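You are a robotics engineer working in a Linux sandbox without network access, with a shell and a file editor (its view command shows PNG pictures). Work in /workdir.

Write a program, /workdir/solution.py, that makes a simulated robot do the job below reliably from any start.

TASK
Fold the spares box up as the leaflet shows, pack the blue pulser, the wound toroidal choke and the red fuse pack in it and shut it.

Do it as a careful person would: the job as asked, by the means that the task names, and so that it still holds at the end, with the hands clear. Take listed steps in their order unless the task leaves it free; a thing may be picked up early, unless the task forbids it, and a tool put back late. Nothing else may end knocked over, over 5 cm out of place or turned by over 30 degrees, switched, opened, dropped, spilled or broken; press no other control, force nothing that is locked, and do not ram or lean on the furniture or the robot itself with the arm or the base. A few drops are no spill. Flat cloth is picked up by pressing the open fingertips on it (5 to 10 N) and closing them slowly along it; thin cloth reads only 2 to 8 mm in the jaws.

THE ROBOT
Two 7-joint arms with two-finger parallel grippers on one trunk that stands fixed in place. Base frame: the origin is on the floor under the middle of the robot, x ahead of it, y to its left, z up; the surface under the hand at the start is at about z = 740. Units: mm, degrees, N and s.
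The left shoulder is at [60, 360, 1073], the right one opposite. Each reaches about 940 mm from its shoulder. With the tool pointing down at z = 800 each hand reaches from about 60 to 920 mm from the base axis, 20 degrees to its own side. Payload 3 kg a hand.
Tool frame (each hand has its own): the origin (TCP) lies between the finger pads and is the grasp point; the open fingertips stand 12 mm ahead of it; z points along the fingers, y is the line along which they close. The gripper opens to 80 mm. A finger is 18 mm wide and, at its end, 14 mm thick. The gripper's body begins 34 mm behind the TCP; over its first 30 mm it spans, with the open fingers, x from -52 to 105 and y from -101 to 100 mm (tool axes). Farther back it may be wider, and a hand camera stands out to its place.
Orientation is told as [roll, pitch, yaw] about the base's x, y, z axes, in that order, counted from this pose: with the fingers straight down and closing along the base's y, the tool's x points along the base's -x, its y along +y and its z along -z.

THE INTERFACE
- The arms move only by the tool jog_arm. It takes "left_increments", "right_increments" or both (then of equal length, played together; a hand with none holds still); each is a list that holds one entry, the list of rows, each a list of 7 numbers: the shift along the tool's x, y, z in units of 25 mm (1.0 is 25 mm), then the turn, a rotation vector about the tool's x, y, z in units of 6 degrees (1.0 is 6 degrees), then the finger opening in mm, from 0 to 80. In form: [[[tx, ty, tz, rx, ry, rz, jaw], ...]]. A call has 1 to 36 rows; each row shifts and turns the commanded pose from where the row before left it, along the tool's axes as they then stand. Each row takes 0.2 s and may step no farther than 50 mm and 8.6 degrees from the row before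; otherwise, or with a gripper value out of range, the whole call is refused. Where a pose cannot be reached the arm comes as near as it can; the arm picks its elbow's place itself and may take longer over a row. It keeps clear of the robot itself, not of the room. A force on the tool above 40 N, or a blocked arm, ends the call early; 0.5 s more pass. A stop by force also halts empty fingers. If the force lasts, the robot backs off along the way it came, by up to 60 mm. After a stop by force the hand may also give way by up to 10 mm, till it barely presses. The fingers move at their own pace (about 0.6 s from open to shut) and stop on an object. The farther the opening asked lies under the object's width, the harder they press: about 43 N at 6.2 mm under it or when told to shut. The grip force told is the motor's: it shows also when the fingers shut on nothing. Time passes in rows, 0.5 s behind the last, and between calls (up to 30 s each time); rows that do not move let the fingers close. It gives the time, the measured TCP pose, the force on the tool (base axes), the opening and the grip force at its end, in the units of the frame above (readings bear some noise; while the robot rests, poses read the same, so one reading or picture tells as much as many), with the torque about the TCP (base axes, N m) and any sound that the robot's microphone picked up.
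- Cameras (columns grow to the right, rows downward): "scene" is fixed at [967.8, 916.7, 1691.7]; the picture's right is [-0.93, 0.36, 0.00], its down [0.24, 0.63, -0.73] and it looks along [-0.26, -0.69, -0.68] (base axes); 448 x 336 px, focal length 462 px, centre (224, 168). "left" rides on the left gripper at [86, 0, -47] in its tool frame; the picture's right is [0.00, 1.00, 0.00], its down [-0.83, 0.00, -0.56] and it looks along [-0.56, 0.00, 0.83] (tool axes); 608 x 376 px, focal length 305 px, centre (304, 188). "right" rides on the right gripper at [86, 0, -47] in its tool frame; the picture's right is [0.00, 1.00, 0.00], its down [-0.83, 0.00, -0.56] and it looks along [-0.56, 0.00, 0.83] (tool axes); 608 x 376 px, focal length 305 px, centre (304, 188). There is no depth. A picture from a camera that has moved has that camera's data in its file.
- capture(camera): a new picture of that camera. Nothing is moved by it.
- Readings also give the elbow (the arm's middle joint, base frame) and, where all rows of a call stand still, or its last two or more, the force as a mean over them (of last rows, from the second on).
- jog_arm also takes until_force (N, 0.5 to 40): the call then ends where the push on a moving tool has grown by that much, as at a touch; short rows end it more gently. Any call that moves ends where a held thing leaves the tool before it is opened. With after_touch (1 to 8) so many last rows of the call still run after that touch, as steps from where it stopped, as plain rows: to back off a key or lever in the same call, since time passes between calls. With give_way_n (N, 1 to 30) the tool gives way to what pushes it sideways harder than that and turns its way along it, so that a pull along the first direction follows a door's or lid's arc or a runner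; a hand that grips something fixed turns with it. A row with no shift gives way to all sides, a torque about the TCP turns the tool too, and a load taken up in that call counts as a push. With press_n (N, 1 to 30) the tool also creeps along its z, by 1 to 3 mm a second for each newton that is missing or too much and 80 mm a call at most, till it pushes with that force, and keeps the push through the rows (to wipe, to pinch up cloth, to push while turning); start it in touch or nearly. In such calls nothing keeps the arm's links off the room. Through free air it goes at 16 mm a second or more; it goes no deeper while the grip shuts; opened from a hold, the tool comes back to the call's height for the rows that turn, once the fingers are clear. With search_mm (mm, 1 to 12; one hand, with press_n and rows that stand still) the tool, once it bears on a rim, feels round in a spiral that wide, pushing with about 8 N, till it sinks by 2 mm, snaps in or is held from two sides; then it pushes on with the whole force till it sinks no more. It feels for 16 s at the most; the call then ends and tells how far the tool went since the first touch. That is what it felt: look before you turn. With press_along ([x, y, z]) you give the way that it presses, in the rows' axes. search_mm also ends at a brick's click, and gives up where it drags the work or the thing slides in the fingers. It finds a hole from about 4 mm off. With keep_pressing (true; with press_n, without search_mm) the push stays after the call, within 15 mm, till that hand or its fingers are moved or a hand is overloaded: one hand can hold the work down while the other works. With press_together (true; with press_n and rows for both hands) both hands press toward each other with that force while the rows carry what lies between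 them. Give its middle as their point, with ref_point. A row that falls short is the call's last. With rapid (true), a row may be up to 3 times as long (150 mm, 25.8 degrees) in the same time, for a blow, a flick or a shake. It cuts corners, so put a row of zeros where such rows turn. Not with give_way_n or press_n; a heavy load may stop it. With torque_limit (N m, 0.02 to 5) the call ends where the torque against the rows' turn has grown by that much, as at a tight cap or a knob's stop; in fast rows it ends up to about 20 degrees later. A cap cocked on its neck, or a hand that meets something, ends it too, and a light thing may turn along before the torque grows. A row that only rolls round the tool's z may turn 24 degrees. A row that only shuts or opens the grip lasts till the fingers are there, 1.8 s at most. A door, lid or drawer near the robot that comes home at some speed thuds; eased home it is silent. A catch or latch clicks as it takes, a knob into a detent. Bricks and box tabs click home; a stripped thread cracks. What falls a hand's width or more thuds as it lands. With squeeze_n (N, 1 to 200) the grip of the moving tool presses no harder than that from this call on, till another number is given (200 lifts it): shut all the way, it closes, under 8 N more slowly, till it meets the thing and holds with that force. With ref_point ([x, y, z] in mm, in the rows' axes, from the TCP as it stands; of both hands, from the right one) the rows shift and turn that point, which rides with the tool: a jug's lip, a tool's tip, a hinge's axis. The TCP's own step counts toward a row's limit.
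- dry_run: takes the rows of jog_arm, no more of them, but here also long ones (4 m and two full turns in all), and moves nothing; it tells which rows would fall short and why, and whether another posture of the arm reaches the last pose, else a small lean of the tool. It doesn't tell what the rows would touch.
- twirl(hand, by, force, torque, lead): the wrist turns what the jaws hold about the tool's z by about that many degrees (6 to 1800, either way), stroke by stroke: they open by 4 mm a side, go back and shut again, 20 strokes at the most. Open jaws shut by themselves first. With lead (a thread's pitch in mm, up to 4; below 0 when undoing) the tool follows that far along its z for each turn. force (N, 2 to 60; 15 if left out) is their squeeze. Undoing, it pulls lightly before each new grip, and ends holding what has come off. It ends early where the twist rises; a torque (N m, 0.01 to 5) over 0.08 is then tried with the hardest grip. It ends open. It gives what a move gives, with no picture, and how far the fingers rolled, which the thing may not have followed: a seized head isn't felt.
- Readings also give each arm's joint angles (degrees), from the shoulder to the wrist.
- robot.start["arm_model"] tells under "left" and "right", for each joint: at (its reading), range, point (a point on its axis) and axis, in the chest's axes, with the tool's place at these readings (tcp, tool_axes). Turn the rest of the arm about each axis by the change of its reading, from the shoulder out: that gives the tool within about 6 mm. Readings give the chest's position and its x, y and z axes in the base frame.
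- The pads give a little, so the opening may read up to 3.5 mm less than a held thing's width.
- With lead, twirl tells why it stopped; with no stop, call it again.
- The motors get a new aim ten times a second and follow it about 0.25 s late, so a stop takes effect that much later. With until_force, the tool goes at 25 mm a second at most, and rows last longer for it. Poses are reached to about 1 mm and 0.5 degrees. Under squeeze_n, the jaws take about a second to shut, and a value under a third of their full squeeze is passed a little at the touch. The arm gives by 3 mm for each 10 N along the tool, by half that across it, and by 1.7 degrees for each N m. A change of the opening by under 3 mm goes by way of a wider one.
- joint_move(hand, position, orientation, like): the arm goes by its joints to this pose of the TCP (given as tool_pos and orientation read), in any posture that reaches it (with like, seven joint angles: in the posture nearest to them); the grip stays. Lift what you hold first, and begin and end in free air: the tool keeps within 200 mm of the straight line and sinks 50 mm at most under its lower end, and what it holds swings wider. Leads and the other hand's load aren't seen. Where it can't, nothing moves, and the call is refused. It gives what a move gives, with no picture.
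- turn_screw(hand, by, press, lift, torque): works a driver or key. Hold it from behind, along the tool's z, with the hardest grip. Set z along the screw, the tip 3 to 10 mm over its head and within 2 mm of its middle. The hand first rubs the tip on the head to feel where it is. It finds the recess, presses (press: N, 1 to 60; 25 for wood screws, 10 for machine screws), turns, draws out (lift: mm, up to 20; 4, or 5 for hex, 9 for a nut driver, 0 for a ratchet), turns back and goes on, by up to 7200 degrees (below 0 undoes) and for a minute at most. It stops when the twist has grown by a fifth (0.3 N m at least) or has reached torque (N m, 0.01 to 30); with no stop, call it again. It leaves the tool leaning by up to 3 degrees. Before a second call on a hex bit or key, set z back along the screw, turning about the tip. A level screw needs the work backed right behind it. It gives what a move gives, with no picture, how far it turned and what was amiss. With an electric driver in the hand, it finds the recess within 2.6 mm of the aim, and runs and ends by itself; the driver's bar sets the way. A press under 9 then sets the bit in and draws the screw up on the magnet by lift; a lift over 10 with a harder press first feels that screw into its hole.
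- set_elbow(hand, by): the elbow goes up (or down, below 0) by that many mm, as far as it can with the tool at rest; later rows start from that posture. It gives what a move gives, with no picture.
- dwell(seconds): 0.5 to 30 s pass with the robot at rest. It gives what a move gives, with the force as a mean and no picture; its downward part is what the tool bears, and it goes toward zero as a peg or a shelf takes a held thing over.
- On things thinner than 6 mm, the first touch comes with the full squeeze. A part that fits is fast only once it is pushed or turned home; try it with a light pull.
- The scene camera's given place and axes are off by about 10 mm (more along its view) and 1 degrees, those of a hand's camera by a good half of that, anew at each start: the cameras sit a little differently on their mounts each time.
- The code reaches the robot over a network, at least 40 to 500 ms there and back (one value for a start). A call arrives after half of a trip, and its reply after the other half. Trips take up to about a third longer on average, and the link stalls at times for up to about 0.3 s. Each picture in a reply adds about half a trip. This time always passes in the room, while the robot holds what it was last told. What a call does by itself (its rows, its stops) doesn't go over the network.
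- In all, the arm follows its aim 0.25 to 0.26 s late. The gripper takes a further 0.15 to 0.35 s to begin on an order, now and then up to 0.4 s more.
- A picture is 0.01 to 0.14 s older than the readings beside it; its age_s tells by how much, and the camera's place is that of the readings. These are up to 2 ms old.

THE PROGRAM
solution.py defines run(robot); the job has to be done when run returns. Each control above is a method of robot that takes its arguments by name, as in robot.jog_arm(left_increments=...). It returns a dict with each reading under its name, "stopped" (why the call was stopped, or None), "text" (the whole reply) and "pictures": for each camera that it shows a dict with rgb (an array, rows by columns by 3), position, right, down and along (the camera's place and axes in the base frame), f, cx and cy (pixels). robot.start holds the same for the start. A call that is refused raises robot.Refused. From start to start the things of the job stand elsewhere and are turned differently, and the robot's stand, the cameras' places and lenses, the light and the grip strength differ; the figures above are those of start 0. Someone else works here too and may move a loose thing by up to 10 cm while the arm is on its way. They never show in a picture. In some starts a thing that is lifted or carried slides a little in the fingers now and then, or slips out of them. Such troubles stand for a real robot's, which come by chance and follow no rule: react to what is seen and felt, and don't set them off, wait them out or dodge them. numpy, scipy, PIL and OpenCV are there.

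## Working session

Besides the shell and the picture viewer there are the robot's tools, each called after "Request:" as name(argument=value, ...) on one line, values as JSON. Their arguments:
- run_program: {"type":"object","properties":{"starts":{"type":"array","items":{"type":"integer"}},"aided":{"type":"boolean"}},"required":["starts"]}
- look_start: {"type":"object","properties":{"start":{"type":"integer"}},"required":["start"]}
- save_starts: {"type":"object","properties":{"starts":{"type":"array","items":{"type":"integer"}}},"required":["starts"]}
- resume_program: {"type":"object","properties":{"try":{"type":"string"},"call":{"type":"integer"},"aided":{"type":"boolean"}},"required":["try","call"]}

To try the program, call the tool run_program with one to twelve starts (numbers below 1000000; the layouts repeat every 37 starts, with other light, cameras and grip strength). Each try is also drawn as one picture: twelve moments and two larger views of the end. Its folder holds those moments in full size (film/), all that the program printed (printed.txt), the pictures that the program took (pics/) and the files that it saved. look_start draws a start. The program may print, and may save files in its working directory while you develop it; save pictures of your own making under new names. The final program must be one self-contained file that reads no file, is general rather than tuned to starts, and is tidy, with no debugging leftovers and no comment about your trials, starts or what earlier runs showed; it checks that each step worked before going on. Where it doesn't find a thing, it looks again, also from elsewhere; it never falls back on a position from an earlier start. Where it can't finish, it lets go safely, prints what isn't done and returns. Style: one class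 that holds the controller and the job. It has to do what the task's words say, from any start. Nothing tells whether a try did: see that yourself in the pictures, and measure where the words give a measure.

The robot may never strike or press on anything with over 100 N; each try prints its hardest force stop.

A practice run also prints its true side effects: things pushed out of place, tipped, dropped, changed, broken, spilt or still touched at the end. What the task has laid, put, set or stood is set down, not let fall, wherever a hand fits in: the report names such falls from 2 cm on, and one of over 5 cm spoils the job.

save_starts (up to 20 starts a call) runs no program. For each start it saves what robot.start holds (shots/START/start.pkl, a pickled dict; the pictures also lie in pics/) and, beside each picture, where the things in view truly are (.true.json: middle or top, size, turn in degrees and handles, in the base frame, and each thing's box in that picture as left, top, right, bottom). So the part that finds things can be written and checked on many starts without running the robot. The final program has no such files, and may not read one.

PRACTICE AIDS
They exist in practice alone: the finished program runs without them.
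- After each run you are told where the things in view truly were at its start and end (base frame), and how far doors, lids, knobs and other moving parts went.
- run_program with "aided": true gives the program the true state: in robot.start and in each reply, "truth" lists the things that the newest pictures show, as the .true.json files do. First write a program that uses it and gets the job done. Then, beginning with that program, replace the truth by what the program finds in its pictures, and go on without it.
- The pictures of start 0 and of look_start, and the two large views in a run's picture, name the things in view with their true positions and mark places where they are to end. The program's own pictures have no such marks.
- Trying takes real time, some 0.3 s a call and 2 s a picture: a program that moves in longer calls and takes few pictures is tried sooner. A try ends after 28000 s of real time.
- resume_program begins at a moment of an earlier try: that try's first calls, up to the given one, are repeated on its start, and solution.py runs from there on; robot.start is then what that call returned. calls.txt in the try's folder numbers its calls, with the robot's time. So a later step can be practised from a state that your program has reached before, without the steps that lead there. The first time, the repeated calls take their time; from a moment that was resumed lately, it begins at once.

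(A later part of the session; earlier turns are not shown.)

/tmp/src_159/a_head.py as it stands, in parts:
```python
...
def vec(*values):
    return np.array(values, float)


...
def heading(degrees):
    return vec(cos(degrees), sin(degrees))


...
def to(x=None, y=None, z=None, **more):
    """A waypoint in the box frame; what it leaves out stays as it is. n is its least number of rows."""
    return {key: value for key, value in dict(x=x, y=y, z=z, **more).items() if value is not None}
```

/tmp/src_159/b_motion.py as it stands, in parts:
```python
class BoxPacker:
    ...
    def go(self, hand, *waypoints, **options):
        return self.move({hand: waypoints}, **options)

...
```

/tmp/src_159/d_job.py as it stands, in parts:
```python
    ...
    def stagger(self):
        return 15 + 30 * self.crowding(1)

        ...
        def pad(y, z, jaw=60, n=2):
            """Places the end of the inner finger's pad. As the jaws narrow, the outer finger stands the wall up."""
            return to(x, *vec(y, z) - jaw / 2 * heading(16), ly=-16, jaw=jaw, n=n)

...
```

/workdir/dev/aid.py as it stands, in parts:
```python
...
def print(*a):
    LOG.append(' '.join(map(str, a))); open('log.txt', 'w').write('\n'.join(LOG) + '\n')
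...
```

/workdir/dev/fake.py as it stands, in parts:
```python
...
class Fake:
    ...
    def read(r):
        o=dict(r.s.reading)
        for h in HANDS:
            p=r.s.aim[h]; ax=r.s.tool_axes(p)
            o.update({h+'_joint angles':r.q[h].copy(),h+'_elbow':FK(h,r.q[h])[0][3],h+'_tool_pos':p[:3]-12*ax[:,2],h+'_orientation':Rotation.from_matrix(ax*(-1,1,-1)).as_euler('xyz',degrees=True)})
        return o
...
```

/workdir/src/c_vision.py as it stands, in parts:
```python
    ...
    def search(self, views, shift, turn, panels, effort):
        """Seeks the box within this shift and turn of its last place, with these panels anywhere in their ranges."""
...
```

Request:
run_program(starts=[469,472,506,509], aided=true)

```text
start 469: the program ran to its end; ended at 763 s after 364 calls; force stops 1, the hardest at 40 N; side effects: none; picture: runs/160_start469/film.png
truly, at the start (base frame, mm): spares box middle [541.0, -37.0, 741.0], turned -80.0 degrees; blue pulser middle [769.0, -202.0, 750.0], turned -125.0 degrees; spares box inside top [542.0, -37.0, 743.0], turned -80.0 degrees; wound toroidal choke middle [679.0, -194.0, 750.0], turned -137.0 degrees; red fuse pack middle [263.0, -281.0, 750.0], turned -46.0 degrees; leaflet middle [531.0, -386.0, 873.0], turned 176.0 degrees; spares box left side middle [523.0, 67.0, 741.0], turned to 0.0 degrees (shut 90.0, open 0.0); spares box left back ear middle [624.0, 84.0, 741.0], turned to 0.0 degrees (shut 90.0, open 0.0); spares box back wall middle [643.0, -20.0, 741.0], turned to -0.0 degrees (shut 90.0, open 0.0); spares box left front ear middle [420.0, 50.0, 741.0], turned to -0.0 degrees (shut 90.0, open 0.0); spares box front wall middle [439.0, -54.0, 741.0], turned to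 -0.0 degrees (shut 90.0, open 0.0); spares box wall top middle [412.0, -59.0, 741.0], turned to -0.0 degrees (shut 90.0, open 0.0); spares box right side middle [558.0, -141.0, 741.0], turned to 0.0 degrees (shut 90.0, open 0.0); spares box right back ear middle [659.0, -124.0, 741.0], turned to 0.0 degrees (shut 90.0, open 0.0); spares box inner wall middle [385.0, -63.0, 741.0], turned to 0.0 degrees (shut 90.0, open 0.0); spares box left lid wing middle [726.0, 91.0, 741.0], turned to 0.0 degrees (shut 90.0, open 0.0)
truly, at the end (base frame, mm): spares box wall top middle [350.0, -82.0, 790.0], turned to 83.8 degrees (shut 90.0, open 0.0); spares box lid middle [432.0, -65.0, 792.0], turned to 91.1 degrees (shut 90.0, open 0.0); spares box lid flap middle [358.0, -80.0, 774.0], turned to 88.3 degrees (shut 90.0, open 0.0); spares box inner wall middle [354.0, -81.0, 767.0], turned to 95.3 degrees (shut 90.0, open 0.0); spares box front wall middle [347.0, -83.0, 766.0], turned to 89.4 degrees (shut 90.0, open 0.0); spares box right lid wing middle [443.0, -138.0, 773.0], turned to 98.6 degrees (shut 90.0, open 0.0); spares box back wall middle [503.0, -50.0, 766.0], turned to 87.3 degrees (shut 90.0, open 0.0); spares box right side middle [441.0, -146.0, 766.0], turned to 90.1 degrees (shut 90.0, open 0.0); spares box left lid wing middle [413.0, 7.0, 773.0], turned to 98.7 degrees (shut 90.0, open 0.0); spares box left side middle [408.0, 14.0, 766.0], turned to 89.2 degrees (shut 90.0, open 0.0); leaflet middle [531.0, -386.0, 873.0], turned 176.0 degrees; small toroid middle [922.0, 45.0, 757.0], turned 180.0 degrees
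truly, parts that move: spares box left side turns from 90 (shut) to 0 (open) degrees: 0 at the start, 0 to 151.5 on the way, 89.2 at the end; spares box left back ear turns from 90 (shut) to 0 (open) degrees: 0 at the start, -46.4 to 97.2 on the way, 89.4 at the end; spares box back wall turns from 90 (shut) to 0 (open) degrees: -0 at the start, -0.7 to 90.5 on the way, 87.3 at the end; spares box left front ear turns from 90 (shut) to 0 (open) degrees: -0 at the start, -46.5 to 90.5 on the way, 89.6 at the end; spares box front wall turns from 90 (shut) to 0 (open) degrees: -0 at the start, -0.2 to 90.7 on the way, 89.4 at the end; spares box wall top turns from 90 (shut) to 0 (open) degrees: -0 at the start, -0 to 89.4 on the way, 83.8 at the end; spares box right side turns from 90 (shut) to 0 (open) degrees: 0 at the start, 0 to 155.5 on the way, 90.1 at the end; spares box right back ear turns from 90 (shut) to 0 (open) degrees: 0 at the start, -60.8 to 96.4 on the way, 89.4 at the end

start 472: the program ran to its end; ended at 640 s after 333 calls; force stops 1, the hardest at 40 N; side effects: none; picture: runs/160_start472/film.png
truly, at the start (base frame, mm): spares box middle [538.0, 7.0, 741.0], turned -75.0 degrees; blue pulser middle [852.0, -108.0, 750.0], turned -98.0 degrees; spares box inside top [539.0, 7.0, 743.0], turned -75.0 degrees; wound toroidal choke middle [317.0, -93.0, 750.0], turned 67.0 degrees; red fuse pack middle [320.0, -167.0, 750.0], turned 87.0 degrees; leaflet middle [582.0, -371.0, 873.0], turned 177.0 degrees; spares box left back ear middle [610.0, 135.0, 741.0], turned to 0.0 degrees (shut 90.0, open 0.0); spares box left side middle [511.0, 109.0, 741.0], turned to 0.0 degrees (shut 90.0, open 0.0); spares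 box left lid wing middle [711.0, 151.0, 741.0], turned to 0.0 degrees (shut 90.0, open 0.0); spares box back wall middle [637.0, 33.0, 741.0], turned to -0.0 degrees (shut 90.0, open 0.0); spares box left front ear middle [409.0, 82.0, 741.0], turned to -0.0 degrees (shut 90.0, open 0.0); spares box lid middle [732.0, 58.0, 741.0], turned to 0.0 degrees (shut 90.0, open 0.0); spares box front wall middle [438.0, -20.0, 741.0], turned to -0.0 degrees (shut 90.0, open 0.0); spares box right side middle [565.0, -95.0, 741.0], turned to 0.0 degrees (shut 90.0, open 0.0); spares box right front ear middle [463.0, -122.0, 741.0], turned to -0.0 degrees (shut 90.0, open 0.0); spares box wall top middle [411.0, -27.0, 741.0], turned to -0.0 degrees (shut 90.0, open 0.0)
truly, at the end (base frame, mm): spares box wall top middle [405.0, -37.0, 790.0], turned to 83.8 degrees (shut 90.0, open 0.0); spares box lid middle [483.0, -11.0, 787.0], turned to 92.3 degrees (shut 90.0, open 0.0); spares box inner wall middle [409.0, -36.0, 767.0], turned to 95.3 degrees (shut 90.0, open 0.0); spares box lid flap middle [413.0, -35.0, 766.0], turned to 87.8 degrees (shut 90.0, open 0.0); spares box front wall middle [402.0, -38.0, 766.0], turned to 89.4 degrees (shut 90.0, open 0.0); spares box back wall middle [553.0, 13.0, 766.0], turned to 89.4 degrees (shut 90.0, open 0.0); spares box right lid wing middle [504.0, -82.0, 769.0], turned to 98.2 degrees (shut 90.0, open 0.0); spares box right side middle [504.0, -90.0, 766.0], turned to 90.1 degrees (shut 90.0, open 0.0); spares box left lid wing middle [456.0, 59.0, 769.0], turned to 98.6 degrees (shut 90.0, open 0.0); spares box left side middle [451.0, 65.0, 766.0], turned to 89.4 degrees (shut 90.0, open 0.0); leaflet middle [582.0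, -371.0, 873.0], turned 177.0 degrees; small toroid middle [950.0, 53.0, 757.0], turned 178.0 degrees
truly, parts that move: spares box left back ear turns from 90 (shut) to 0 (open) degrees: 0 at the start, -46.6 to 93.9 on the way, 89.5 at the end; spares box left side turns from 90 (shut) to 0 (open) degrees: 0 at the start, 0 to 151.5 on the way, 89.4 at the end; spares box left lid wing turns from 90 (shut) to 0 (open) degrees: 0 at the start, 0 to 172 on the way, 98.6 at the end; spares box back wall turns from 90 (shut) to 0 (open) degrees: -0 at the start, -0.3 to 90.5 on the way, 89.4 at the end; spares box left front ear turns from 90 (shut) to 0 (open) degrees: -0 at the start, -46.6 to 90.2 on the way, 89.6 at the end; spares box lid turns from 90 (shut) to 0 (open) degrees: 0 at the start, -0.3 to 92.3 on the way, 92.3 at the end; spares box front wall turns from 90 (shut) to 0 (open) degrees: -0 at the start, -0.2 to 90.7 on the way, 89.4 at the end; spares box right side turns from 90 (shut) to 0 (open) degrees: 0 at the start, 0 to 155.4 on the way, 90.1 at the end

start 506: the program ran to its end; ended at 822 s after 355 calls; force stops 3, the hardest at 51 N; side effects: none; picture: runs/160_start506/film.png
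truly, at the start (base frame, mm): spares box middle [541.0, -37.0, 741.0], turned -80.0 degrees; blue pulser middle [769.0, -202.0, 750.0], turned -125.0 degrees; spares box inside top [542.0, -37.0, 743.0], turned -80.0 degrees; wound toroidal choke middle [679.0, -194.0, 750.0], turned -137.0 degrees; red fuse pack middle [263.0, -281.0, 750.0], turned -46.0 degrees; leaflet middle [531.0, -387.0, 873.0], turned 176.0 degrees; spares box left back ear middle [624.0, 84.0, 741.0], turned to 0.0 degrees (shut 90.0, open 0.0); spares box left side middle [523.0, 67.0, 741.0], turned to 0.0 degrees (shut 90.0, open 0.0); spares box left lid wing middle [726.0, 91.0, 741.0], turned to 0.0 degrees (shut 90.0, open 0.0); spares box back wall middle [642.0, -20.0, 741.0], turned to -0.0 degrees (shut 90.0, open 0.0); spares box left front ear middle [420.0, 50.0, 741.0], turned to -0.0 degrees (shut 90.0, open 0.0); spares box lid middle [739.0, -4.0, 741.0], turned to 0.0 degrees (shut 90.0, open 0.0); spares box right front ear middle [455.0, -159.0, 741.0], turned to -0.0 degrees (shut 90.0, open 0.0); spares box front wall middle [439.0, -54.0, 741.0], turned to -0.0 degrees (shut 90.0, open 0.0); spares box right back ear middle [659.0, -124.0, 741.0], turned to 0.0 degrees (shut 90.0, open 0.0); spares box right side middle [558.0, -141.0, 741.0], turned to 0.0 degrees (shut 90.0, open 0.0)
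truly, at the end (base frame, mm): spares box wall top middle [359.0, -89.0, 790.0], turned to 84.8 degrees (shut 90.0, open 0.0); spares box lid middle [439.0, -71.0, 788.0], turned to 92.7 degrees (shut 90.0, open 0.0); spares box lid flap middle [367.0, -87.0, 767.0], turned to 87.3 degrees (shut 90.0, open 0.0); spares box inner wall middle [363.0, -88.0, 766.0], turned to 94.3 degrees (shut 90.0, open 0.0); spares box front wall middle [356.0, -89.0, 766.0], turned to 89.4 degrees (shut 90.0, open 0.0); spares box back wall middle [511.0, -55.0, 766.0], turned to 88.6 degrees (shut 90.0, open 0.0); spares box right lid wing middle [453.0, -144.0, 770.0], turned to 98.8 degrees (shut 90.0, open 0.0); spares box right side middle [451.0, -152.0, 766.0], turned to 90.0 degrees (shut 90.0, open 0.0); spares box left lid wing middle [421.0, 1.0, 770.0], turned to 98.7 degrees (shut 90.0, open 0.0); spares box left side middle [416.0, 8.0, 766.0], turned to 89.3 degrees (shut 90.0, open 0.0); leaflet middle [531.0, -387.0, 873.0], turned 176.0 degrees; small toroid middle [926.0, 46.0, 757.0], turned 178.0 degrees
truly, parts that move: spares box left back ear turns from 90 (shut) to 0 (open) degrees: 0 at the start, -53.1 to 116.2 on the way, 89.5 at the end; spares box left side turns from 90 (shut) to 0 (open) degrees: 0 at the start, 0 to 153.3 on the way, 89.3 at the end; spares box left lid wing turns from 90 (shut) to 0 (open) degrees: 0 at the start, 0 to 172 on the way, 98.7 at the end; spares box back wall turns from 90 (shut) to 0 (open) degrees: -0 at the start, -2.7 to 90.5 on the way, 88.6 at the end; spares box left front ear turns from 90 (shut) to 0 (open) degrees: -0 at the start, -53.1 to 94.6 on the way, 89.6 at the end; spares box lid turns from 90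 (shut) to 0 (open) degrees: 0 at the start, -2.4 to 92.7 on the way, 92.7 at the end; spares box right front ear turns from 90 (shut) to 0 (open) degrees: -0 at the start, -55.7 to 92.4 on the way, 89.6 at the end; spares box front wall turns from 90 (shut) to 0 (open) degrees: -0 at the start, -0.2 to 90.7 on the way, 89.4 at the end

start 509: the program ran to its end; ended at 746 s after 299 calls; force stops 1, the hardest at 40 N; side effects: none; picture: runs/160_start509/film.png
truly, at the start (base frame, mm): spares box middle [538.0, 7.0, 741.0], turned -75.0 degrees; blue pulser middle [852.0, -108.0, 750.0], turned -98.0 degrees; spares box inside top [539.0, 7.0, 743.0], turned -75.0 degrees; wound toroidal choke middle [317.0, -93.0, 750.0], turned 67.0 degrees; red fuse pack middle [320.0, -167.0, 750.0], turned 87.0 degrees; leaflet middle [582.0, -371.0, 873.0], turned 177.0 degrees; spares box left side middle [511.0, 109.0, 741.0], turned to 0.0 degrees (shut 90.0, open 0.0); spares box left back ear middle [610.0, 135.0, 741.0], turned to 0.0 degrees (shut 90.0, open 0.0); spares box left front ear middle [409.0, 82.0, 741.0], turned to -0.0 degrees (shut 90.0, open 0.0); spares box back wall middle [637.0, 33.0, 741.0], turned to -0.0 degrees (shut 90.0, open 0.0); spares box right front ear middle [463.0, -122.0, 741.0], turned to -0.0 degrees (shut 90.0, open 0.0); spares box left lid wing middle [711.0, 151.0, 741.0], turned to 0.0 degrees (shut 90.0, open 0.0); spares box right side middle [565.0, -95.0, 741.0], turned to 0.0 degrees (shut 90.0, open 0.0); spares box front wall middle [438.0, -20.0, 741.0], turned to -0.0 degrees (shut 90.0, open 0.0); spares box wall top middle [411.0, -27.0, 741.0], turned to -0.0 degrees (shut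 90.0, open 0.0); spares box lid middle [732.0, 58.0, 741.0], turned to 0.0 degrees (shut 90.0, open 0.0)
truly, at the end (base frame, mm): spares box wall top middle [393.0, -47.0, 790.0], turned to 84.3 degrees (shut 90.0, open 0.0); spares box lid middle [471.0, -22.0, 788.0], turned to 91.9 degrees (shut 90.0, open 0.0); spares box lid flap middle [401.0, -45.0, 767.0], turned to 88.1 degrees (shut 90.0, open 0.0); spares box inner wall middle [397.0, -46.0, 767.0], turned to 94.8 degrees (shut 90.0, open 0.0); spares box front wall middle [390.0, -48.0, 766.0], turned to 89.4 degrees (shut 90.0, open 0.0); spares box back wall middle [541.0, 1.0, 766.0], turned to 89.1 degrees (shut 90.0, open 0.0); spares box right lid wing middle [492.0, -93.0, 770.0], turned to 98.8 degrees (shut 90.0, open 0.0); spares box right side middle [491.0, -101.0, 766.0], turned to 90.5 degrees (shut 90.0, open 0.0); spares box left lid wing middle [445.0, 48.0, 770.0], turned to 99.3 degrees (shut 90.0, open 0.0); spares box left side middle [440.0, 54.0, 766.0], turned to 89.3 degrees (shut 90.0, open 0.0); leaflet middle [582.0, -371.0, 873.0], turned 177.0 degrees; small toroid middle [946.0, 51.0, 757.0], turned 180.0 degrees
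truly, parts that move: spares box left side turns from 90 (shut) to 0 (open) degrees: 0 at the start, 0 to 151.7 on the way, 89.3 at the end; spares box left back ear turns from 90 (shut) to 0 (open) degrees: 0 at the start, -47.3 to 95.8 on the way, 89.5 at the end; spares box left front ear turns from 90 (shut) to 0 (open) degrees: -0 at the start, -47.4 to 90.4 on the way, 89.6 at the end; spares box back wall turns from 90 (shut) to 0 (open) degrees: -0 at the start, -0.9 to 90.5 on the way, 89.1 at the end; spares box right front ear turns from 90 (shut) to 0 (open) degrees: -0 at the start, -63.9 to 90.9 on the way, 89.6 at the end; spares box left lid wing turns from 90 (shut) to 0 (open) degrees: 0 at the start, 0 to 172 on the way, 99.3 at the end; spares box right side turns from 90 (shut) to 0 (open) degrees: 0 at the start, 0 to 156.5 on the way, 90.5 at the end; spares box front wall turns from 90 (shut) to 0 (open) degrees: -0 at the start, -0.1 to 90.6 on the way, 89.4 at the end
```

```bash
cd /workdir && dev/S 160
```

```text
== 160_start469
  #7 part // pack False [-263. 281. -44.] () least0.6
  #182 part // pack False [-263. 281. -44.] () least0.5
  #208 part // pack False [-263. 281. -44.] () least0.5
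  #218 part // pack False [-263. 281. -44.] () least0.5
  #364 fit // q0.73 err[-1.3 1.3 -0.8] FL78/88
  end LS89 RS89 RF90 RB89 LF90 LB90 WT84 IW94 FW90 FL88 LW99 RW99 BW87 LID91
== 160_start472
  #7 part // pack False [-320. 167. 3.] () least0.6
  #171 part // pack False [-320. 167. 3.] () least0.5
  #198 part // pack False [-320. 167. 3.] () least0.5
  #208 part // pack False [-320. 167. 3.] () least0.5
  #315 part // choke True [0.1 -0.3 16. ] least0.86
  end LS88 RS89 RF90 RB90 LF90 LB90 WT84 IW95 FW90 FL88 LW99 RW98 BW90 LID92
== 160_start506
  #7 part // pack True [-2.3 0.5 27.5] least0.6
  #106 fit // q0.84 err[0.2 0.1 -0.4] FW33/41
  #146 roll_front t376 B[15.4 -62.1 36.7] F[0 1 1] w41 | box=[2 12]-0t0 RF=91 LB=114 RB=105 FW=67 WT=-11 IW=129 // stopped in row 25 (right hand):
  #147 roll_front t378 B[16. -60.4 36.4] F[0 0 2] w41 A[-1.3 77.1 45.7] F[-2 1 3] w62 | box=[2 13]-0t0 LB=116 // stopped in row 6 (right hand): t
  #148 roll_front t381 B[15.8 -60.2 36.1] F[0 0 1] w41 A[-1.3 77.1 45.9] F[0 1 3] w62 | // stopped in row 6 (right hand): t
  locking the inner wall: stopped in row 6 (right hand): the force on the tool passed its limit at 48 N (the readings are from after the stop)
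  packing the red fuse pack: the grasp missed
  end LS89 RS90 RF89 RB90 LF89 LB90 WT85 IW94 FW89 BW89 LID93 FL87 LW99 RW99
== 160_start509
  #7 part // pack False [-320. 167. 3.] () least0.6
  #106 press_tabs t306 B[16.5 -75.7 7.9] F[0 -1 1] w10 | IW=119 // stopped in row 3 (right hand): t
  packing the blue pulser: the grasp missed
  #200 fit // q0.00 err[-1.9 -2. 0.4]
  end LS88 RS90 RF90 RB89 LF90 LB90 WT85 IW94 FW90 FL88 LW100 RW99 LID92 BW90
```

```bash
cd /workdir && sed -n 130,222p src/d_job.py; awk '{n=substr($1,2)+0} (n>=90 && n<=175) || /^lock/' runs/160_start506/log.txt | grep -v " part \|joint_move\| rise " | sed 's/  */ /g; s/\[ /[/g' | cut -c1-175
```

```text
    def back_hold(self):
        return to(-self.stagger(), 114, az=90, lx=0, ly=20, jaw=50)

    def curl_front(self):
        """Creases the inner wall and stands it up. A push down on its edge keeps the narrow wall top flat."""
        hand, width = self.tray_hand, 46

        def across(distance, z, **more):
            return to(0, -INNER_Y - distance, z, **more)

        def on_edge(angle):
            overlap = np.interp(angle, (25, 90), (5, 18))
            return across(FINGER - 4 + width * cos(angle), max(2.5, 2 + width * sin(angle) - overlap))

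        def on_face(angle):
            return across(*(vec(FINGER, 3) + 27 * heading(angle) + CARD / 2 * heading(angle - 90)), n=2)

        now = self.front_slope()
        first = float(np.clip(now - 20, 12, 50))
        start = across(width + 15, SKIM if now < 12 else on_edge(first)['z'], az=-90, lx=0, ly=0, jaw=12)
        self.hold_and_reach(hand, start, self.back_hold(), press=25)
        if now < 12:
            self.lift_edge(hand, across, vec(0, -1), width, 66, crush=5)
        self.go(hand, dict(on_edge(first), n=3), *(on_edge(a) for a in np.linspace(first, 90, 10)[1:]),
                *(on_face(a) for a in (115, 132, 149)), to(n=8), across(2, 32, n=2), across(28, 55, n=2))

    def front_slope(self):
        return sum(self.angle[panel] for panel in FRONT)

    def raise_front(self):
        hand, room = self.tray_hand, self.crowding(1)

        def at(angle):
            return to(y=-WALL_Y - 50 * cos(angle) + 20 * sin(angle / 9), z=22 + 49 * sin(angle), ly=angle / 9)

        self.hold_and_reach(hand, to(20 * room, -135, 22, az=0, lx=10 * room, ly=0, jaw=60), self.back_hold())
        self.go(hand, to(y=-130, jaw=0, n=6), *(at(a) for a in np.linspace(10, 88, 9)), to(n=10),
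                to(y=-105, jaw=70, ly=0, n=4), to(y=-115, z=110, n=2))

    def roll_front(self):
        """Stands the front wall up, rolls the inner wall down over the ears and presses its tabs into the slots."""
        hand, x = self.tray_hand, max(0, self.stagger() - 22)

        def pad(y, z, jaw=60, n=2):
            """Places the end of the inner finger's pad. As the jaws narrow, the outer finger stands the wall up."""
            return to(x, *vec(y, z) - jaw / 2 * heading(16), ly=-16, jaw=jaw, n=n)

        if self.angle['wall top'] + self.angle['inner wall'] < 98:
            start, *over = (pad(-155, 57, 20), pad(-124, 58, n=3), pad(-103, 65), pad(-70, 66, n=3), pad(-58, 55),
                            pad(-56, 53, 48), pad(-54, 51, 38))
        else:  # it has been rolled over before and has sprung back
            start, *over = pad(-55, 58, 80), *(pad(jaw - 85, 42 + jaw / 4.5, jaw, 3) for jaw in range(80, 30, -10))
        on_back_ears = to(0, EAR_Y + 2, az=90, lx=0, ly=20, jaw=80)
        self.hold_and_reach(hand, dict(start, az=0, lx=0), on_back_ears, height=48, press=12)
        self.go(self.lid_hand, to(y=EAR_Y - 1, z=42, jaw=61, n=5))
        self.go(hand, *over, pad(-53, 49, 29, 3), pad(-52, 18, 29, 7))
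        self.go(hand, to(y=-73, z=13, jaw=0, n=3), to(n=2))
        for _ in range(4):  # rocking works the wall top round between the fingers
            self.go(hand, to(y=-EAR_Y, z=12, ly=-8, n=4))
            self.go(hand, to(y=-EAR_Y, z=10, ly=0, n=4))
            if self.reading[hand + '_width'] < 12:
                break
        # The hold has splayed the back ears, so they are pushed in again.
        self.go(self.lid_hand, to(y=80, z=58, n=2), to(y=112, n=2), to(z=34, n=2), to(y=EAR_Y + 2, n=5), to(n=2),
                to(y=100, n=3), to(-20, 115, 80, n=2))
        self.press_tabs()

    def press_tabs(self):
        """Presses with the palm. In a slack grip that bears on the outside, the tabs can find their slots."""
        hand, told = self.tray_hand, ''
        for _ in range(5):
            inward = self.interpolate(hand, [to(y=2 - EAR_Y, n=3), to(y=6 - EAR_Y, n=6), to(n=4)])
            told += self.jog({hand: inward}, squeeze_n=2, press_n=30)
            self.aim[hand][2] = self.measured(hand)[2] - ARM_GIVE * self.force(hand)[2]
            told += self.go(hand, to(z=3, n=3), to(y=-EAR_Y, n=2), to(n=3), squeeze_n=200)
            if 'click' in told:
                break
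        self.go(hand, to(z=9, n=2), to(jaw=70, n=4))
        if 'click' in told:  # a last press on its top sets the double wall square
            self.go(hand, to(z=62, n=3), to(jaw=0, n=5), to(y=1 - EAR_Y, z=55, n=2))
            self.bear_on(hand, lambda depth: to(z=52 - depth), vec(0, 0, 1), 11, 32)

    def fold_front(self):
        def edge_height():
            return self.outlines(self.angle)['inner wall'][1, 2] - TABLE

        self.step('lifting the inner wall', lambda: self.front_slope() > 55,
                  self.curl_front, dict(zip(FRONT, (0, 15, 58))))
        self.step('raising the front wall', lambda: edge_height() > 68,
                  self.raise_front, dict(zip(FRONT, (41, 12, 38))))
        self.step('locking the inner wall', lambda: self.front_slope() > 255,
                  self.roll_front, dict(zip(FRONT, (89, 85, 95))))

#90 hold_and_reach t233 B[-0.2 -193.5 69.7] F[0 -1 0] w12 A[-38.9 113.1 70.9] F[0 -1 1] w50 | 
#91 hold_and_reach t236 B[0.1 -192.4 1.5] F[0 -1 0] w12 A[-38.7 114.4 5.8] F[-6 -7 22] w50 | 
#92 skim_table t237 B[1. -193. 0.4] F[0 0 1] w12 | 
#93 bear_on t239 B[1.8 -185.6 0.3] F[2 -13 4] w12 | box=[1 3]0t0
#94 lift_edge t242 B[0.8 -152.8 39.4] F[0 -5 5] w12 | box=[0 7]0t0 WT=12 IW=58
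#95 lift_edge t245 B[1.7 -194.7 1.7] F[1 0 0] w12 | box=[0 3]0t0 WT=1 IW=26
#96 curl_front t251 B[0.6 -160.4 54.3] F[0 0 -1] w12 | IW=71
#99 fit q0.85 err[0.1 -0.1 0.3] 
#100 station t262 A[-39.7 113.5 129.5] F[-1 0 1] w50 B[16.6 -134. 130.1] F[0 0 0] w60 | box=[0 0]-0t0
#101 hold_and_reach t263 B[15.2 -134.2 68.8] F[0 0 1] w60 A[-38.8 113.7 69.8] F[0 0 0] w50 | 
#102 hold_and_reach t266 B[16.8 -133.8 23.3] F[0 0 0] w60 A[-38.8 113.8 5.8] F[-4 -6 18] w50 | box=[0 1]-0t0
#103 raise_front t274 B[16.5 -113.4 108.1] F[1 -1 -2] w70 | box=[0 6]1t0 FW=42 IW=46
#106 fit // q0.84 err[0.2 0.1 -0.4] FW33/41
#107 station t280 A[0. 76.9 129.5] F[-1 1 -1] w80 B[17.3 -162.4 130. ] F[0 0 0] w20 | box=[0 0]0t0
#109 hold_and_reach t284 B[16.8 -161.8 71.2] F[0 0 0] w20 A[0.6 75. 70.1] F[0 0 1] w80 | 
#111 hold_and_reach t289 B[17.3 -162.2 55.4] F[0 -1 0] w20 A[0.4 78.9 51.9] F[-1 1 11] w79 | LB=86 RB=84 er=-3
#112 roll_front t291 A[0.1 76. 46.8] F[2 1 9] w61 | LS=88 RS=89 LB=91 RB=89
#113 roll_front t297 B[16.9 -61. 18.7] F[-1 6 5] w40 | box=[0 2]0t0 LS=90 LF=89 RF=89 LB=95 RB=93 FW=82 IW=124
#114 roll_front t299 B[16.3 -68.2 18.3] F[1 4 7] w39 | box=[0 -5]-1t0 LB=85 RB=82
#115 roll_front t301 B[16.4 -69.9 17.4] F[0 6 6] w37 | box=[0 -6]0t0 LB=83 FW=84 IW=128 er=-1
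#116 roll_front t303 B[16.4 -72.2 13.4] F[-1 3 2] w33 | box=[0 -7]-1t0 RS=91 RB=80 FW=88 WT=-1 IW=138
#117 roll_front t304 B[16.8 -74.5 12.1] F[0 0 -1] w34 | box=[0 -10]0t0 LB=77 RB=75 WT=1 IW=136
#118 roll_front t307 B[16.5 -73.7 10.9] F[-1 -2 -1] w31 | box=[0 -8]0t0 LB=81 RB=78 FW=90 IW=142
#119 roll_front t308 B[16.8 -73.6 12.5] F[1 0 -2] w33 | box=[0 -10]0t0 LB=78 RB=76 FW=88 IW=136
#120 roll_front t310 B[15.9 -74. 12. ] F[1 -2 0] w30 | box=[0 -8]0t1 LB=80 RB=78 IW=142
#121 roll_front t312 B[16.7 -74.1 12.6] F[0 0 -3] w34 | box=[0 -10]0t0 LB=78 RB=75 IW=137
#122 roll_front t313 B[15.6 -73.6 11.4] F[1 -3 -1] w30 | box=[0 -8]0t0 LB=81 RB=78 FW=90 WT=-1 IW=142 er=1
#123 roll_front t318 A[-19.5 115.4 79.9] F[0 0 -1] w61 | box=[0 -5]0t11 LB=89 RB=88 WT=9 BW=-2 LID=-2
#124 press_tabs t321 B[15.3 -64.6 10.1] F[2 -5 30] w34 | box=[-2 0]0t1 FW=88 WT=5 IW=134 LID=0
#125 press_tabs t323 B[14.8 -68.8 9.3] F[-2 5 17] w26 | box=[-2 -1]0t12 FW=91 WT=13 IW=139
#126 press_tabs t327 B[14.4 -64.8 9.3] F[1 -5 32] w29 | box=[-2 3]0t8 WT=9
#127 press_tabs t329 B[15.1 -68.3 9.3] F[-2 7 15] w26 | box=[-1 0]0t13 WT=15 LID=-2
#128 press_tabs t333 B[14.7 -65.9 9. ] F[2 -7 29] w26 | box=[-2 3]0t11
#129 press_tabs t336 B[15.2 -67.5 9.1] F[-2 8 16] w25 | box=[-1 1]0t13 WT=17
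#130 press_tabs t339 B[15.1 -65.3 9. ] F[0 -8 29] w26 | box=[-2 4]0t11 IW=137
#131 press_tabs t342 B[15.6 -68. 8.9] F[-1 6 14] w24 | box=[-1 1]0t13 WT=19
#132 press_tabs t345 B[15.4 -64.1 9.1] F[1 -4 30] w27 | box=[-2 4]0t9 WT=17
#133 press_tabs t348 B[15.7 -67.7 8.8] F[-1 7 14] w24 | box=[-1 2]0t13 WT=21
#134 press_tabs t350 B[16. -71.6 10.6] F[-1 -1 9] w70 | box=[1 3]-1t0 LS=88 RS=89 FW=82 WT=12 IW=101 BW=0 LID=0
#137 fit q0.85 err[0.5 -0.5 0.1] 
#138 station t357 A[0.1 78.1 130.3] F[0 0 0] w80 B[16.9 -89.3 129.5] F[0 0 0] w79 | box=[-1 0]-0t0
#140 hold_and_reach t360 B[16.1 -91.6 68.9] F[1 -1 1] w79 A[0.5 77.4 70.3] F[0 0 1] w80 | 
#142 hold_and_reach t364 B[16.4 -92.1 45.9] F[0 -1 0] w79 A[0. 78.1 48.7] F[0 0 2] w80 | er=-2
#143 bear_on t366 A[0.7 79.1 48.1] F[-3 -1 8] w79 | RS=87 RB=86
#144 bear_on t368 A[0.8 79.9 47.9] F[-2 0 10] w79 | LB=86
#145 roll_front t370 A[0.1 76. 45.3] F[1 1 5] w61 | box=[2 0]-0t0 LS=92 RS=92 LF=89 RF=88 LB=94 RB=92
#146 roll_front t376 B[15.4 -62.1 36.7] F[0 1 1] w41 | box=[2 12]-0t0 RF=91 LB=114 RB=105 FW=67 WT=-11 IW=129 // stopped in row 25 (right hand): 
#147 roll_front t378 B[16. -60.4 36.4] F[0 0 2] w41 A[-1.3 77.1 45.7] F[-2 1 3] w62 | box=[2 13]-0t0 LB=116 // stopped in row 6 (right hand): t
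#148 roll_front t381 B[15.8 -60.2 36.1] F[0 0 1] w41 A[-1.3 77.1 45.9] F[0 1 3] w62 | // stopped in row 6 (right hand): t
locking the inner wall: stopped in row 6 (right hand): the force on the tool passed its limit at 48 N (the readings are from after the stop)
#149 let_go t383 A[-1.6 77.1 47.1] F[-1 1 2] w70 | box=[3 14]-0t0
#150 let_go t385 B[15.8 -60.1 35.1] F[1 0 0] w70 | box=[3 13]-0t0 RF=88 FW=52 WT=0 IW=84
#153 fit q0.84 err[-0.4 -0.2 -0.2] 
#154 station t392 A[0.6 76.6 128.3] F[0 0 0] w80 B[17.5 -161.2 129.8] F[0 -1 0] w20 | box=[0 0]0t0 er=0
#155 hold_and_reach t393 B[16.5 -164.9 70.2] F[0 1 0] w20 A[-0. 77.8 68.1] F[1 0 0] w80 | 
#157 hold_and_reach t397 B[17.2 -165.7 54.6] F[0 0 -1] w20 A[1.1 78.4 48.8] F[1 1 6] w80 | LS=89 er=-3
#158 bear_on t399 A[1.3 78.6 48.5] F[0 1 10] w79 | RB=86
#159 roll_front t402 A[0.9 75.5 45.8] F[1 0 9] w61 | box=[2 1]0t0 LS=92 RS=92 LF=89 RF=89 LB=92 RB=92
#160 roll_front t408 B[16.4 -65.2 16.9] F[-1 7 4] w36 | box=[2 -2]-1t0 LB=89 RB=88 FW=86 WT=2 IW=132
#161 roll_front t410 B[16.7 -72.4 15.1] F[-1 6 4] w34 | box=[2 -9]-1t0 LB=79 RB=83 IW=135 er=-1
#162 roll_front t411 B[17. -78.2 11.1] F[1 -1 0] w24 | box=[2 -10]-1t0 LB=76 FW=91 WT=12 IW=141
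#163 roll_front t413 B[16. -78.1 10.2] F[1 -3 0] w9 | box=[0 -3]0t0 LB=88 RB=92 WT=53 IW=126 er=1
#164 roll_front t417 A[-20.5 115. 78.3] F[0 -1 0] w61 | box=[1 -1]0t0 RB=88 WT=57 IW=122
#165 press_tabs t421 B[14.2 -70.1 6.6] F[2 -11 30] w11 | box=[-1 5]0t0 WT=69 IW=108
#166 press_tabs t423 B[15.1 -73. 7.3] F[2 2 12] w9 | box=[-1 3]0t0 WT=66 IW=114
#167 press_tabs t426 B[14.6 -69.8 4.8] F[1 -10 28] w12 | box=[-1 5]0t0 LS=89 RS=90 WT=88 IW=93 // heard: click, click
#168 press_tabs t429 B[15.1 -74.4 5. ] F[-1 2 8] w9 | box=[0 1]0t1
#169 press_tabs t432 B[16.5 -77.1 8. ] F[0 -1 0] w70 | box=[2 -2]0t0 FW=89 WT=86
#170 press_tabs t436 B[16.3 -74.8 53.5] F[0 -1 -1] w0 | 
#171 bear_on t438 B[16.3 -73.8 51. ] F[4 -6 25] w0 | FW=91 WT=88
#172 bear_on t440 B[16.2 -73.5 50.6] F[5 -9 32] w0 | WT=91 IW=90
#175 fit q0.79 err[-0.6 -0.2 -0.1] 
```

```bash
cd /workdir && python3 - <<'E'
import glob,re,collections
C=collections.Counter()
for d in sorted(glob.glob('runs/1[2-6]*')):
    try: L=open(d+'/log.txt').read().split('\n')
    except Exception: continue
    if not any(' curl_front ' in l for l in L): continue
    st={};w=[];pre=None
    for l in L:
        if ' roll_front ' in l:
            pre=pre or dict(st)
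            m=re.search(r'B\[[^\]]*\] F\[[^\]]*\] w(\d+)',l)
            if m: w.append(int(m.group(1)))
        if ' press_tabs ' in l: break
        if l.startswith('#') and ' fit ' not in l: st.update(re.findall(r' ([A-Z]+)=(-?\d+)',l))
    if not w: continue
    C[len(w)]+=1
    if len(w)>6: print(d[5:],'WT',pre.get('WT'),'IW',pre.get('IW'),w)
print(C)
E
dev/mk 'h=s.tray_hand; s.go(h, to(jaw=40, n=3), to(z=38, n=3)); s.go(h, to(jaw=22, n=3)); s.go(h, to(z=12, n=6)); s.go(h, to(jaw=0, n=3)); s.go(h, to(y=-EAR_Y, z=12, ly=-8, n=4)); s.go(h, to(y=-EAR_Y, z=10, ly=0, n=4)); s.go(s.lid_hand, to(y=80, z=58, n=2), to(y=112, n=2), to(z=34, n=2), to(y=EAR_Y + 2, n=5), to(n=2), to(y=100, n=3), to(-20, 115, 80, n=2)); s.press_tabs()' Logged 160_start506 118
```

```text
126_start277 WT 0 IW 44 [33, 18, 12, 9, 9, 12, 9, 9, 9, 12, 9, 70, 0]
126_start281 WT 1 IW 50 [36, 35, 27, 22, 16, 20, 21, 19, 19, 24, 24, 25, 42, 41, 41, 41, 32, 32, 41, 28, 27, 27, 24, 24, 25, 24, 70, 44, 41, 41, 41, 41, 41, 29, 27, 40, 32, 32, 42, 11, 9, 9, 12, 9, 9]
126_start282 WT 1 IW 49 [30, 15, 10, 9, 9, 13, 9, 70, 0]
126_start283 WT 1 IW 50 [30, 17, 12, 9, 9, 12, 9, 9, 12, 9, 70, 0]
126_start285 WT 1 IW 51 [30, 18, 12, 9, 9, 13, 9, 9, 12, 10, 10, 70, 0]
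126_start287 WT -1 IW 46 [30, 18, 12, 9, 9, 13, 9, 9, 13, 9, 70, 0]
126_start288 WT 1 IW 47 [30, 15, 10, 9, 9, 11, 9, 9, 11, 9, 70, 0]
126_start289 WT 1 IW 50 [30, 16, 10, 9, 8, 12, 9, 9, 12, 9, 70, 0]
126_start290 WT 2 IW 48 [29, 17, 10, 9, 9, 10, 13, 9, 70, 0]
126_start291 WT 1 IW 45 [29, 16, 10, 9, 9, 11, 9, 9, 12, 9, 70, 0]
126_start292 WT 1 IW 48 [30, 17, 12, 9, 9, 9, 13, 9, 70, 0]
126_start293 WT 1 IW 49 [30, 15, 10, 9, 9, 11, 9, 9, 11, 9, 70, 0]
135_start259 WT 1 IW 49 [30, 17, 11, 9, 9, 12, 9, 9, 12, 10, 70, 0]
135_start260 WT 1 IW 46 [29, 29, 16, 10, 9, 9, 11, 9, 9, 11, 9, 69, 0]
135_start261 WT 1 IW 45 [30, 17, 11, 9, 9, 12, 9, 9, 12, 9, 70, 0]
135_start262 WT 1 IW 46 [30, 19, 13, 9, 9, 12, 9, 9, 9, 13, 9, 9, 70, 0]
135_start264 WT 1 IW 48 [29, 18, 12, 9, 9, 12, 9, 9, 13, 9, 70, 0]
135_start265 WT 1 IW 48 [30, 18, 13, 9, 9, 12, 9, 9, 12, 9, 70, 0]
135_start267 WT 1 IW 47 [30, 17, 10, 9, 9, 12, 9, 9, 12, 9, 70, 0]
135_start277 WT 1 IW 46 [30, 19, 13, 9, 9, 12, 9, 9, 12, 9, 70, 0]
135_start280 WT 1 IW 47 [29, 18, 12, 9, 9, 13, 9, 9, 13, 9, 9, 70, 0]
135_start281 WT 1 IW 49 [29, 18, 13, 9, 9, 12, 9, 9, 13, 9, 69, 0]
135_start289 WT 1 IW 49 [30, 17, 11, 9, 9, 12, 9, 9, 11, 9, 70, 0]
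135_start293 WT 1 IW 46 [30, 15, 10, 9, 9, 11, 9, 9, 11, 9, 70, 0]
136_start268 WT 1 IW 46 [30, 17, 13, 9, 9, 12, 9, 9, 11, 10, 70, 0]
136_start270 WT 0 IW 44 [30, 15, 10, 9, 9, 11, 9, 9, 11, 9, 70, 0]
136_start271 WT 1 IW 46 [30, 17, 11, 9, 9, 11, 9, 9, 9, 12, 9, 70, 0]
136_start272 WT 1 IW 50 [30, 16, 10, 9, 9, 12, 9, 70, 0]
136_start273 WT 1 IW 48 [29, 16, 10, 9, 9, 11, 9, 9, 12, 9, 70, 0]
136_start276 WT 1 IW 45 [30, 18, 12, 9, 9, 12, 9, 9, 13, 9, 70, 0]
136_start278 WT 1 IW 46 [30, 17, 10, 9, 9, 12, 9, 70, 0]
136_start280 WT 1 IW 48 [32, 17, 12, 9, 9, 12, 9, 9, 12, 9, 70, 0]
136_start284 WT 1 IW 51 [29, 16, 10, 9, 9, 11, 9, 9, 11, 9, 70, 0]
136_start286 WT 1 IW 47 [29, 16, 10, 9, 9, 11, 9, 70, 0]
136_start294 WT 3 IW 46 [29, 16, 11, 9, 9, 11, 9, 71, 0]
136_start295 WT 1 IW 48 [35, 28, 29, 16, 10, 9, 9, 12, 9, 9, 12, 9, 70, 0]
138_start396 WT 1 IW 46 [39, 38, 33, 26, 13, 9, 9, 12, 9, 9, 12, 9, 70, 0]
138_start403 WT 1 IW 47 [30, 16, 10, 9, 9, 9, 12, 9, 70, 0]
160_start506 WT 1 IW 46 [40, 39, 37, 33, 34, 31, 33, 30, 34, 30]
Counter({12: 21, 4: 13, 13: 5, 9: 5, 10: 4, 14: 3, 5: 2, 45: 1})
```

Request:
resume_program(try="160_start506", call=118, aided=true)

```text
start 506: the program ran to its end; ended at 355 s after 18 calls; force stops 0; side effects: kitbox inner is still touched; picture: runs/161_start506/film.png
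truly, at the start (base frame, mm): spares box middle [541.0, -37.0, 741.0], turned -80.0 degrees; blue pulser middle [769.0, -202.0, 750.0], turned -125.0 degrees; spares box inside top [542.0, -37.0, 743.0], turned -80.0 degrees; wound toroidal choke middle [679.0, -194.0, 750.0], turned -137.0 degrees; red fuse pack middle [263.0, -281.0, 750.0], turned -46.0 degrees; leaflet middle [531.0, -387.0, 873.0], turned 176.0 degrees; spares box left back ear middle [624.0, 84.0, 741.0], turned to 0.0 degrees (shut 90.0, open 0.0); spares box left side middle [523.0, 67.0, 741.0], turned to 0.0 degrees (shut 90.0, open 0.0); spares box left lid wing middle [726.0, 91.0, 741.0], turned to 0.0 degrees (shut 90.0, open 0.0); spares box back wall middle [642.0, -20.0, 741.0], turned to -0.0 degrees (shut 90.0, open 0.0); spares box left front ear middle [420.0, 50.0, 741.0], turned to -0.0 degrees (shut 90.0, open 0.0); spares box lid middle [739.0, -4.0, 741.0], turned to 0.0 degrees (shut 90.0, open 0.0); spares box right front ear middle [455.0, -159.0, 741.0], turned to -0.0 degrees (shut 90.0, open 0.0); spares box front wall middle [439.0, -54.0, 741.0], turned to -0.0 degrees (shut 90.0, open 0.0); spares box right back ear middle [659.0, -124.0, 741.0], turned to 0.0 degrees (shut 90.0, open 0.0); spares box right side middle [558.0, -141.0, 741.0], turned to 0.0 degrees (shut 90.0, open 0.0)
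truly, at the end (base frame, mm): spares box middle [565.0, -35.0, 742.0], turned -79.0 degrees; blue pulser middle [769.0, -202.0, 750.0], turned -125.0 degrees; spares box inside top [566.0, -34.0, 743.0], turned -79.0 degrees; wound toroidal choke middle [679.0, -194.0, 750.0], turned -137.0 degrees; red fuse pack middle [263.0, -281.0, 750.0], turned -46.0 degrees; spares box front wall middle [472.0, -53.0, 760.0], turned to 50.8 degrees (shut 90.0, open 0.0); spares box inner wall middle [476.0, -52.0, 789.0], turned to 113.8 degrees (shut 90.0, open 0.0); spares box wall top middle [455.0, -56.0, 782.0], turned to 3.4 degrees (shut 90.0, open 0.0); spares box right front ear middle [498.0, -103.0, 767.0], turned to 84.9 degrees (shut 90.0, open 0.0); spares box left front ear middle [478.0, 3.0, 767.0], turned to 85.4 degrees (shut 90.0, open 0.0); spares box left back ear middle [629.0, 35.0, 767.0], turned to 88.6 degrees (shut 90.0, open 0.0); spares box back wall middle [666.0, -15.0, 742.0], turned to -0.0 degrees (shut 90.0, open 0.0); spares box right back ear middle [651.0, -74.0, 767.0], turned to 87.4 degrees (shut 90.0, open 0.0); spares box right side middle [581.0, -116.0, 766.0], turned to 87.1 degrees (shut 90.0, open 0.0); spares box left side middle [549.0, 46.0, 766.0], turned to 87.4 degrees (shut 90.0, open 0.0); spares box lid middle [762.0, 5.0, 741.0], turned to 0.0 degrees (shut 90.0, open 0.0)
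truly, parts that move: spares box left back ear turns from 90 (shut) to 0 (open) degrees: 0 at the start, -53.1 to 117.8 on the way, 88.6 at the end; spares box left side turns from 90 (shut) to 0 (open) degrees: 0 at the start, 0 to 153.3 on the way, 87.4 at the end; spares box left lid wing turns from 90 (shut) to 0 (open) degrees: 0 at the start, 0 to 0.2 on the way, 0.2 at the end; spares box back wall turns from 90 (shut) to 0 (open) degrees: -0 at the start, -2.7 to 8.6 on the way, -0 at the end; spares box left front ear turns from 90 (shut) to 0 (open) degrees: -0 at the start, -53.1 to 94.6 on the way, 85.4 at the end; spares box lid turns from 90 (shut) to 0 (open) degrees: 0 at the start, -1.6 to 0.6 on the way, 0 at the end; spares box right front ear turns from 90 (shut) to 0 (open) degrees: -0 at the start, -55.7 to 92.4 on the way, 84.9 at the end; spares box front wall turns from 90 (shut) to 0 (open) degrees: -0 at the start, -0.2 to 89.5 on the way, 50.8 at the end
```

```bash
cd /workdir && sed 's/  */ /g; s/\[ /[/g' runs/161_start506/log.txt | cut -c1-175; for r in 506 509; do grep -B9 -A1 "grasp missed" runs/160_start$r/log.txt | sed 's/  */ /g; s/\[ /[/g' | cut -c1-175; done; grep -B6 -A8 "^#200 fit" runs/160_start509/log.txt | sed 's/  */ /g; s/\[ /[/g' | cut -c1-150
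```

```text
#119 run t309 B[17.2 -73.8 40.8] F[0 -2 -1] w40 | box=[0 -8]0t8 LS=90 RS=90 LF=89 RF=89 LB=89 RB=88 FW=72 WT=2 IW=88 BW=8 el=4
#120 run t311 B[17.4 -74.9 39.3] F[1 -5 0] w26 | box=[1 7]0t9 LS=92 RS=92 LB=115 RB=112 FW=54 WT=-5 IW=113
#121 run t313 B[16.8 -72.4 13.9] F[-1 -1 0] w25 | box=[0 15]0t0 LB=118 RB=117 FW=57 IW=117 BW=0
#122 run t315 B[17.1 -72.6 13.9] F[0 -1 0] w24 | WT=-8 IW=120
#123 run t317 B[16.8 -73.4 13.5] F[-1 2 1] w24 | box=[0 12]0t0 LB=115 RB=114 FW=54
#124 run t318 B[16.5 -73.2 12.6] F[1 -1 0] w23 | box=[0 14]-1t0 LB=117 RB=116 FW=57 IW=124
#125 run t323 A[-20. 114.7 78.6] F[-1 -1 0] w61 | box=[0 15]-1t2 LS=87 LF=86 LB=89 RB=88 BW=-2
#126 press_tabs t326 B[14.1 -66.3 7.2] F[1 -10 30] w26 | box=[-3 23]0t2 LS=89 FW=52 WT=2 IW=117 LID=-2
#127 press_tabs t329 B[16. -68.3 8.6] F[-1 3 14] w22 | box=[-2 22]0t1 RS=87 RF=85
#128 press_tabs t332 B[15.2 -65.8 7.9] F[0 -9 31] w23 | box=[-2 25]0t2
#129 press_tabs t334 B[15.9 -67.8 8.4] F[0 3 16] w22 | box=[-2 23]0t0 IW=115 LID=0
#130 press_tabs t338 B[14.8 -64.7 8.1] F[0 -9 30] w23 | box=[-2 25]0t1 FW=50
#131 press_tabs t340 B[16. -68.6 8.6] F[-1 3 12] w22 | box=[-2 22]0t1 LS=87
#132 press_tabs t344 B[15.2 -65.4 8.1] F[1 -11 30] w23 | box=[-2 25]0t1
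#133 press_tabs t346 B[16.1 -68.3 8.6] F[-1 4 13] w22 | box=[-2 22]0t1
#134 press_tabs t350 B[15.2 -65.6 8.1] F[2 -11 28] w23 | box=[-2 25]0t1
#135 press_tabs t352 B[15.2 -68.1 8.5] F[-1 3 14] w22 | box=[-2 22]0t1
#136 press_tabs t355 B[16.9 -71.8 9.3] F[0 0 1] w70 | box=[-1 18]0t0 BW=0
#303 travel t728 A[168.6 -222.6 80. ] F[-1 0 1] w50 | 
#304 part pack True [0.8 -0.2 -0.2] least0.6
#305 travel t732 A[170.1 -216.7 151.6] F[0 0 0] w50 | 
#306 travel t733 A[170.4 -217. 79. ] F[0 -1 -1] w50 | 
#307 part pack True [0.4 -0.5 0.5] least0.6
#308 travel t735 A[170.3 -217. 78.9] F[0 0 -1] w50 | 
#309 pick t737 A[169.8 -216.4 34.2] F[0 0 0] w50 | 
#310 pick t739 A[169.3 -219.3 5.6] F[1 0 0] w50 | 
#311 pick t741 A[169.2 -219.4 5.7] F[0 0 -1] w0 | 
packing the red fuse pack: the grasp missed
#312 let_go t743 A[169.2 -219.4 5.7] F[0 0 0] w70 | 
#186 travel t534 B[113.3 68.8 261.5] F[1 1 1] w66 | 
#187 travel t535 B[128.2 119.3 260.2] F[-1 0 1] w66 | 
#188 travel t538 B[179.2 309.4 225.7] F[0 0 1] w66 | 
#189 travel t541 B[179.7 309.3 83.2] F[0 1 -1] w66 | 
#190 part pulser True [-0.9 -0.8 0.1] least0.6
#191 travel t543 B[180.2 311.6 81.6] F[0 1 0] w66 | 
#192 pick t545 B[186.4 325.9 39.5] F[0 0 0] w66 | 
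#193 pick t547 B[191.3 337.5 4.6] F[0 0 0] w66 | 
#194 pick t550 B[191.4 337.4 4.5] F[0 -1 2] w0 | 
packing the blue pulser: the grasp missed
#195 let_go t552 A[-441.4 95. 299.7] F[1 0 0] w69 | 
#193 pick t547 B[191.3 337.5 4.6] F[0 0 0] w66 | 
#194 pick t550 B[191.4 337.4 4.5] F[0 -1 2] w0 | 
packing the blue pulser: the grasp missed
#195 let_go t552 A[-441.4 95. 299.7] F[1 0 0] w69 | 
#196 let_go t554 B[191.4 337.4 4.5] F[-1 0 0] w70 | 
#197 rise t556 B[188.7 338.2 199.6] F[1 0 0] w70 | 
#200 fit // q0.00 err[-1.9 -2. 0.4] 
#202 station t567 A[-53.3 126.2 259.6] F[0 -1 0] w80 B[53.3 -114.8 215.5] F[0 0 1] w80 | 
#204 fit q0.84 err[-0.3 -0.9 0.1] 
#204 part pulser True [-1.6 -0.3 -1.8] least0.86
#204 part choke True [1. 0.3 -3. ] least0.86
#204 part pack True [1.6 0.1 -0.2] least0.86
#205 travel t574 A[-54.4 126.3 259.6] F[0 1 0] w80 | box=[-1 1]-0t0
#206 travel t576 A[-131.9 109.5 260.4] F[-1 0 0] w80 | 
#207 travel t577 A[-243.7 83.1 260.7] F[0 0 0] w80 | 
```

```bash
cd /workdir && cat > /tmp/st.txt <<'E'
h=s.tray_hand; x=max(0, s.stagger() - 22); pad=lambda y,z,jaw=60,n=2: to(x, *vec(y, z) - jaw / 2 * heading(16), ly=-16, jaw=jaw, n=n); [s.go(h,p) for p in (pad(-124, 58, n=3), pad(-103, 65), pad(-86,65.5), pad(-70, 66, n=2), pad(-64,60.5,n=1), pad(-58, 55,n=1), pad(-56, 53, 48), pad(-54, 51, 38), pad(-53, 49, 29, 3), pad(-52.5,38,29,3), pad(-52, 18, 29, 5))]
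E
dev/mk "$(cat /tmp/st.txt)" Logged 160_start506 112
```

```text
(no output)
```

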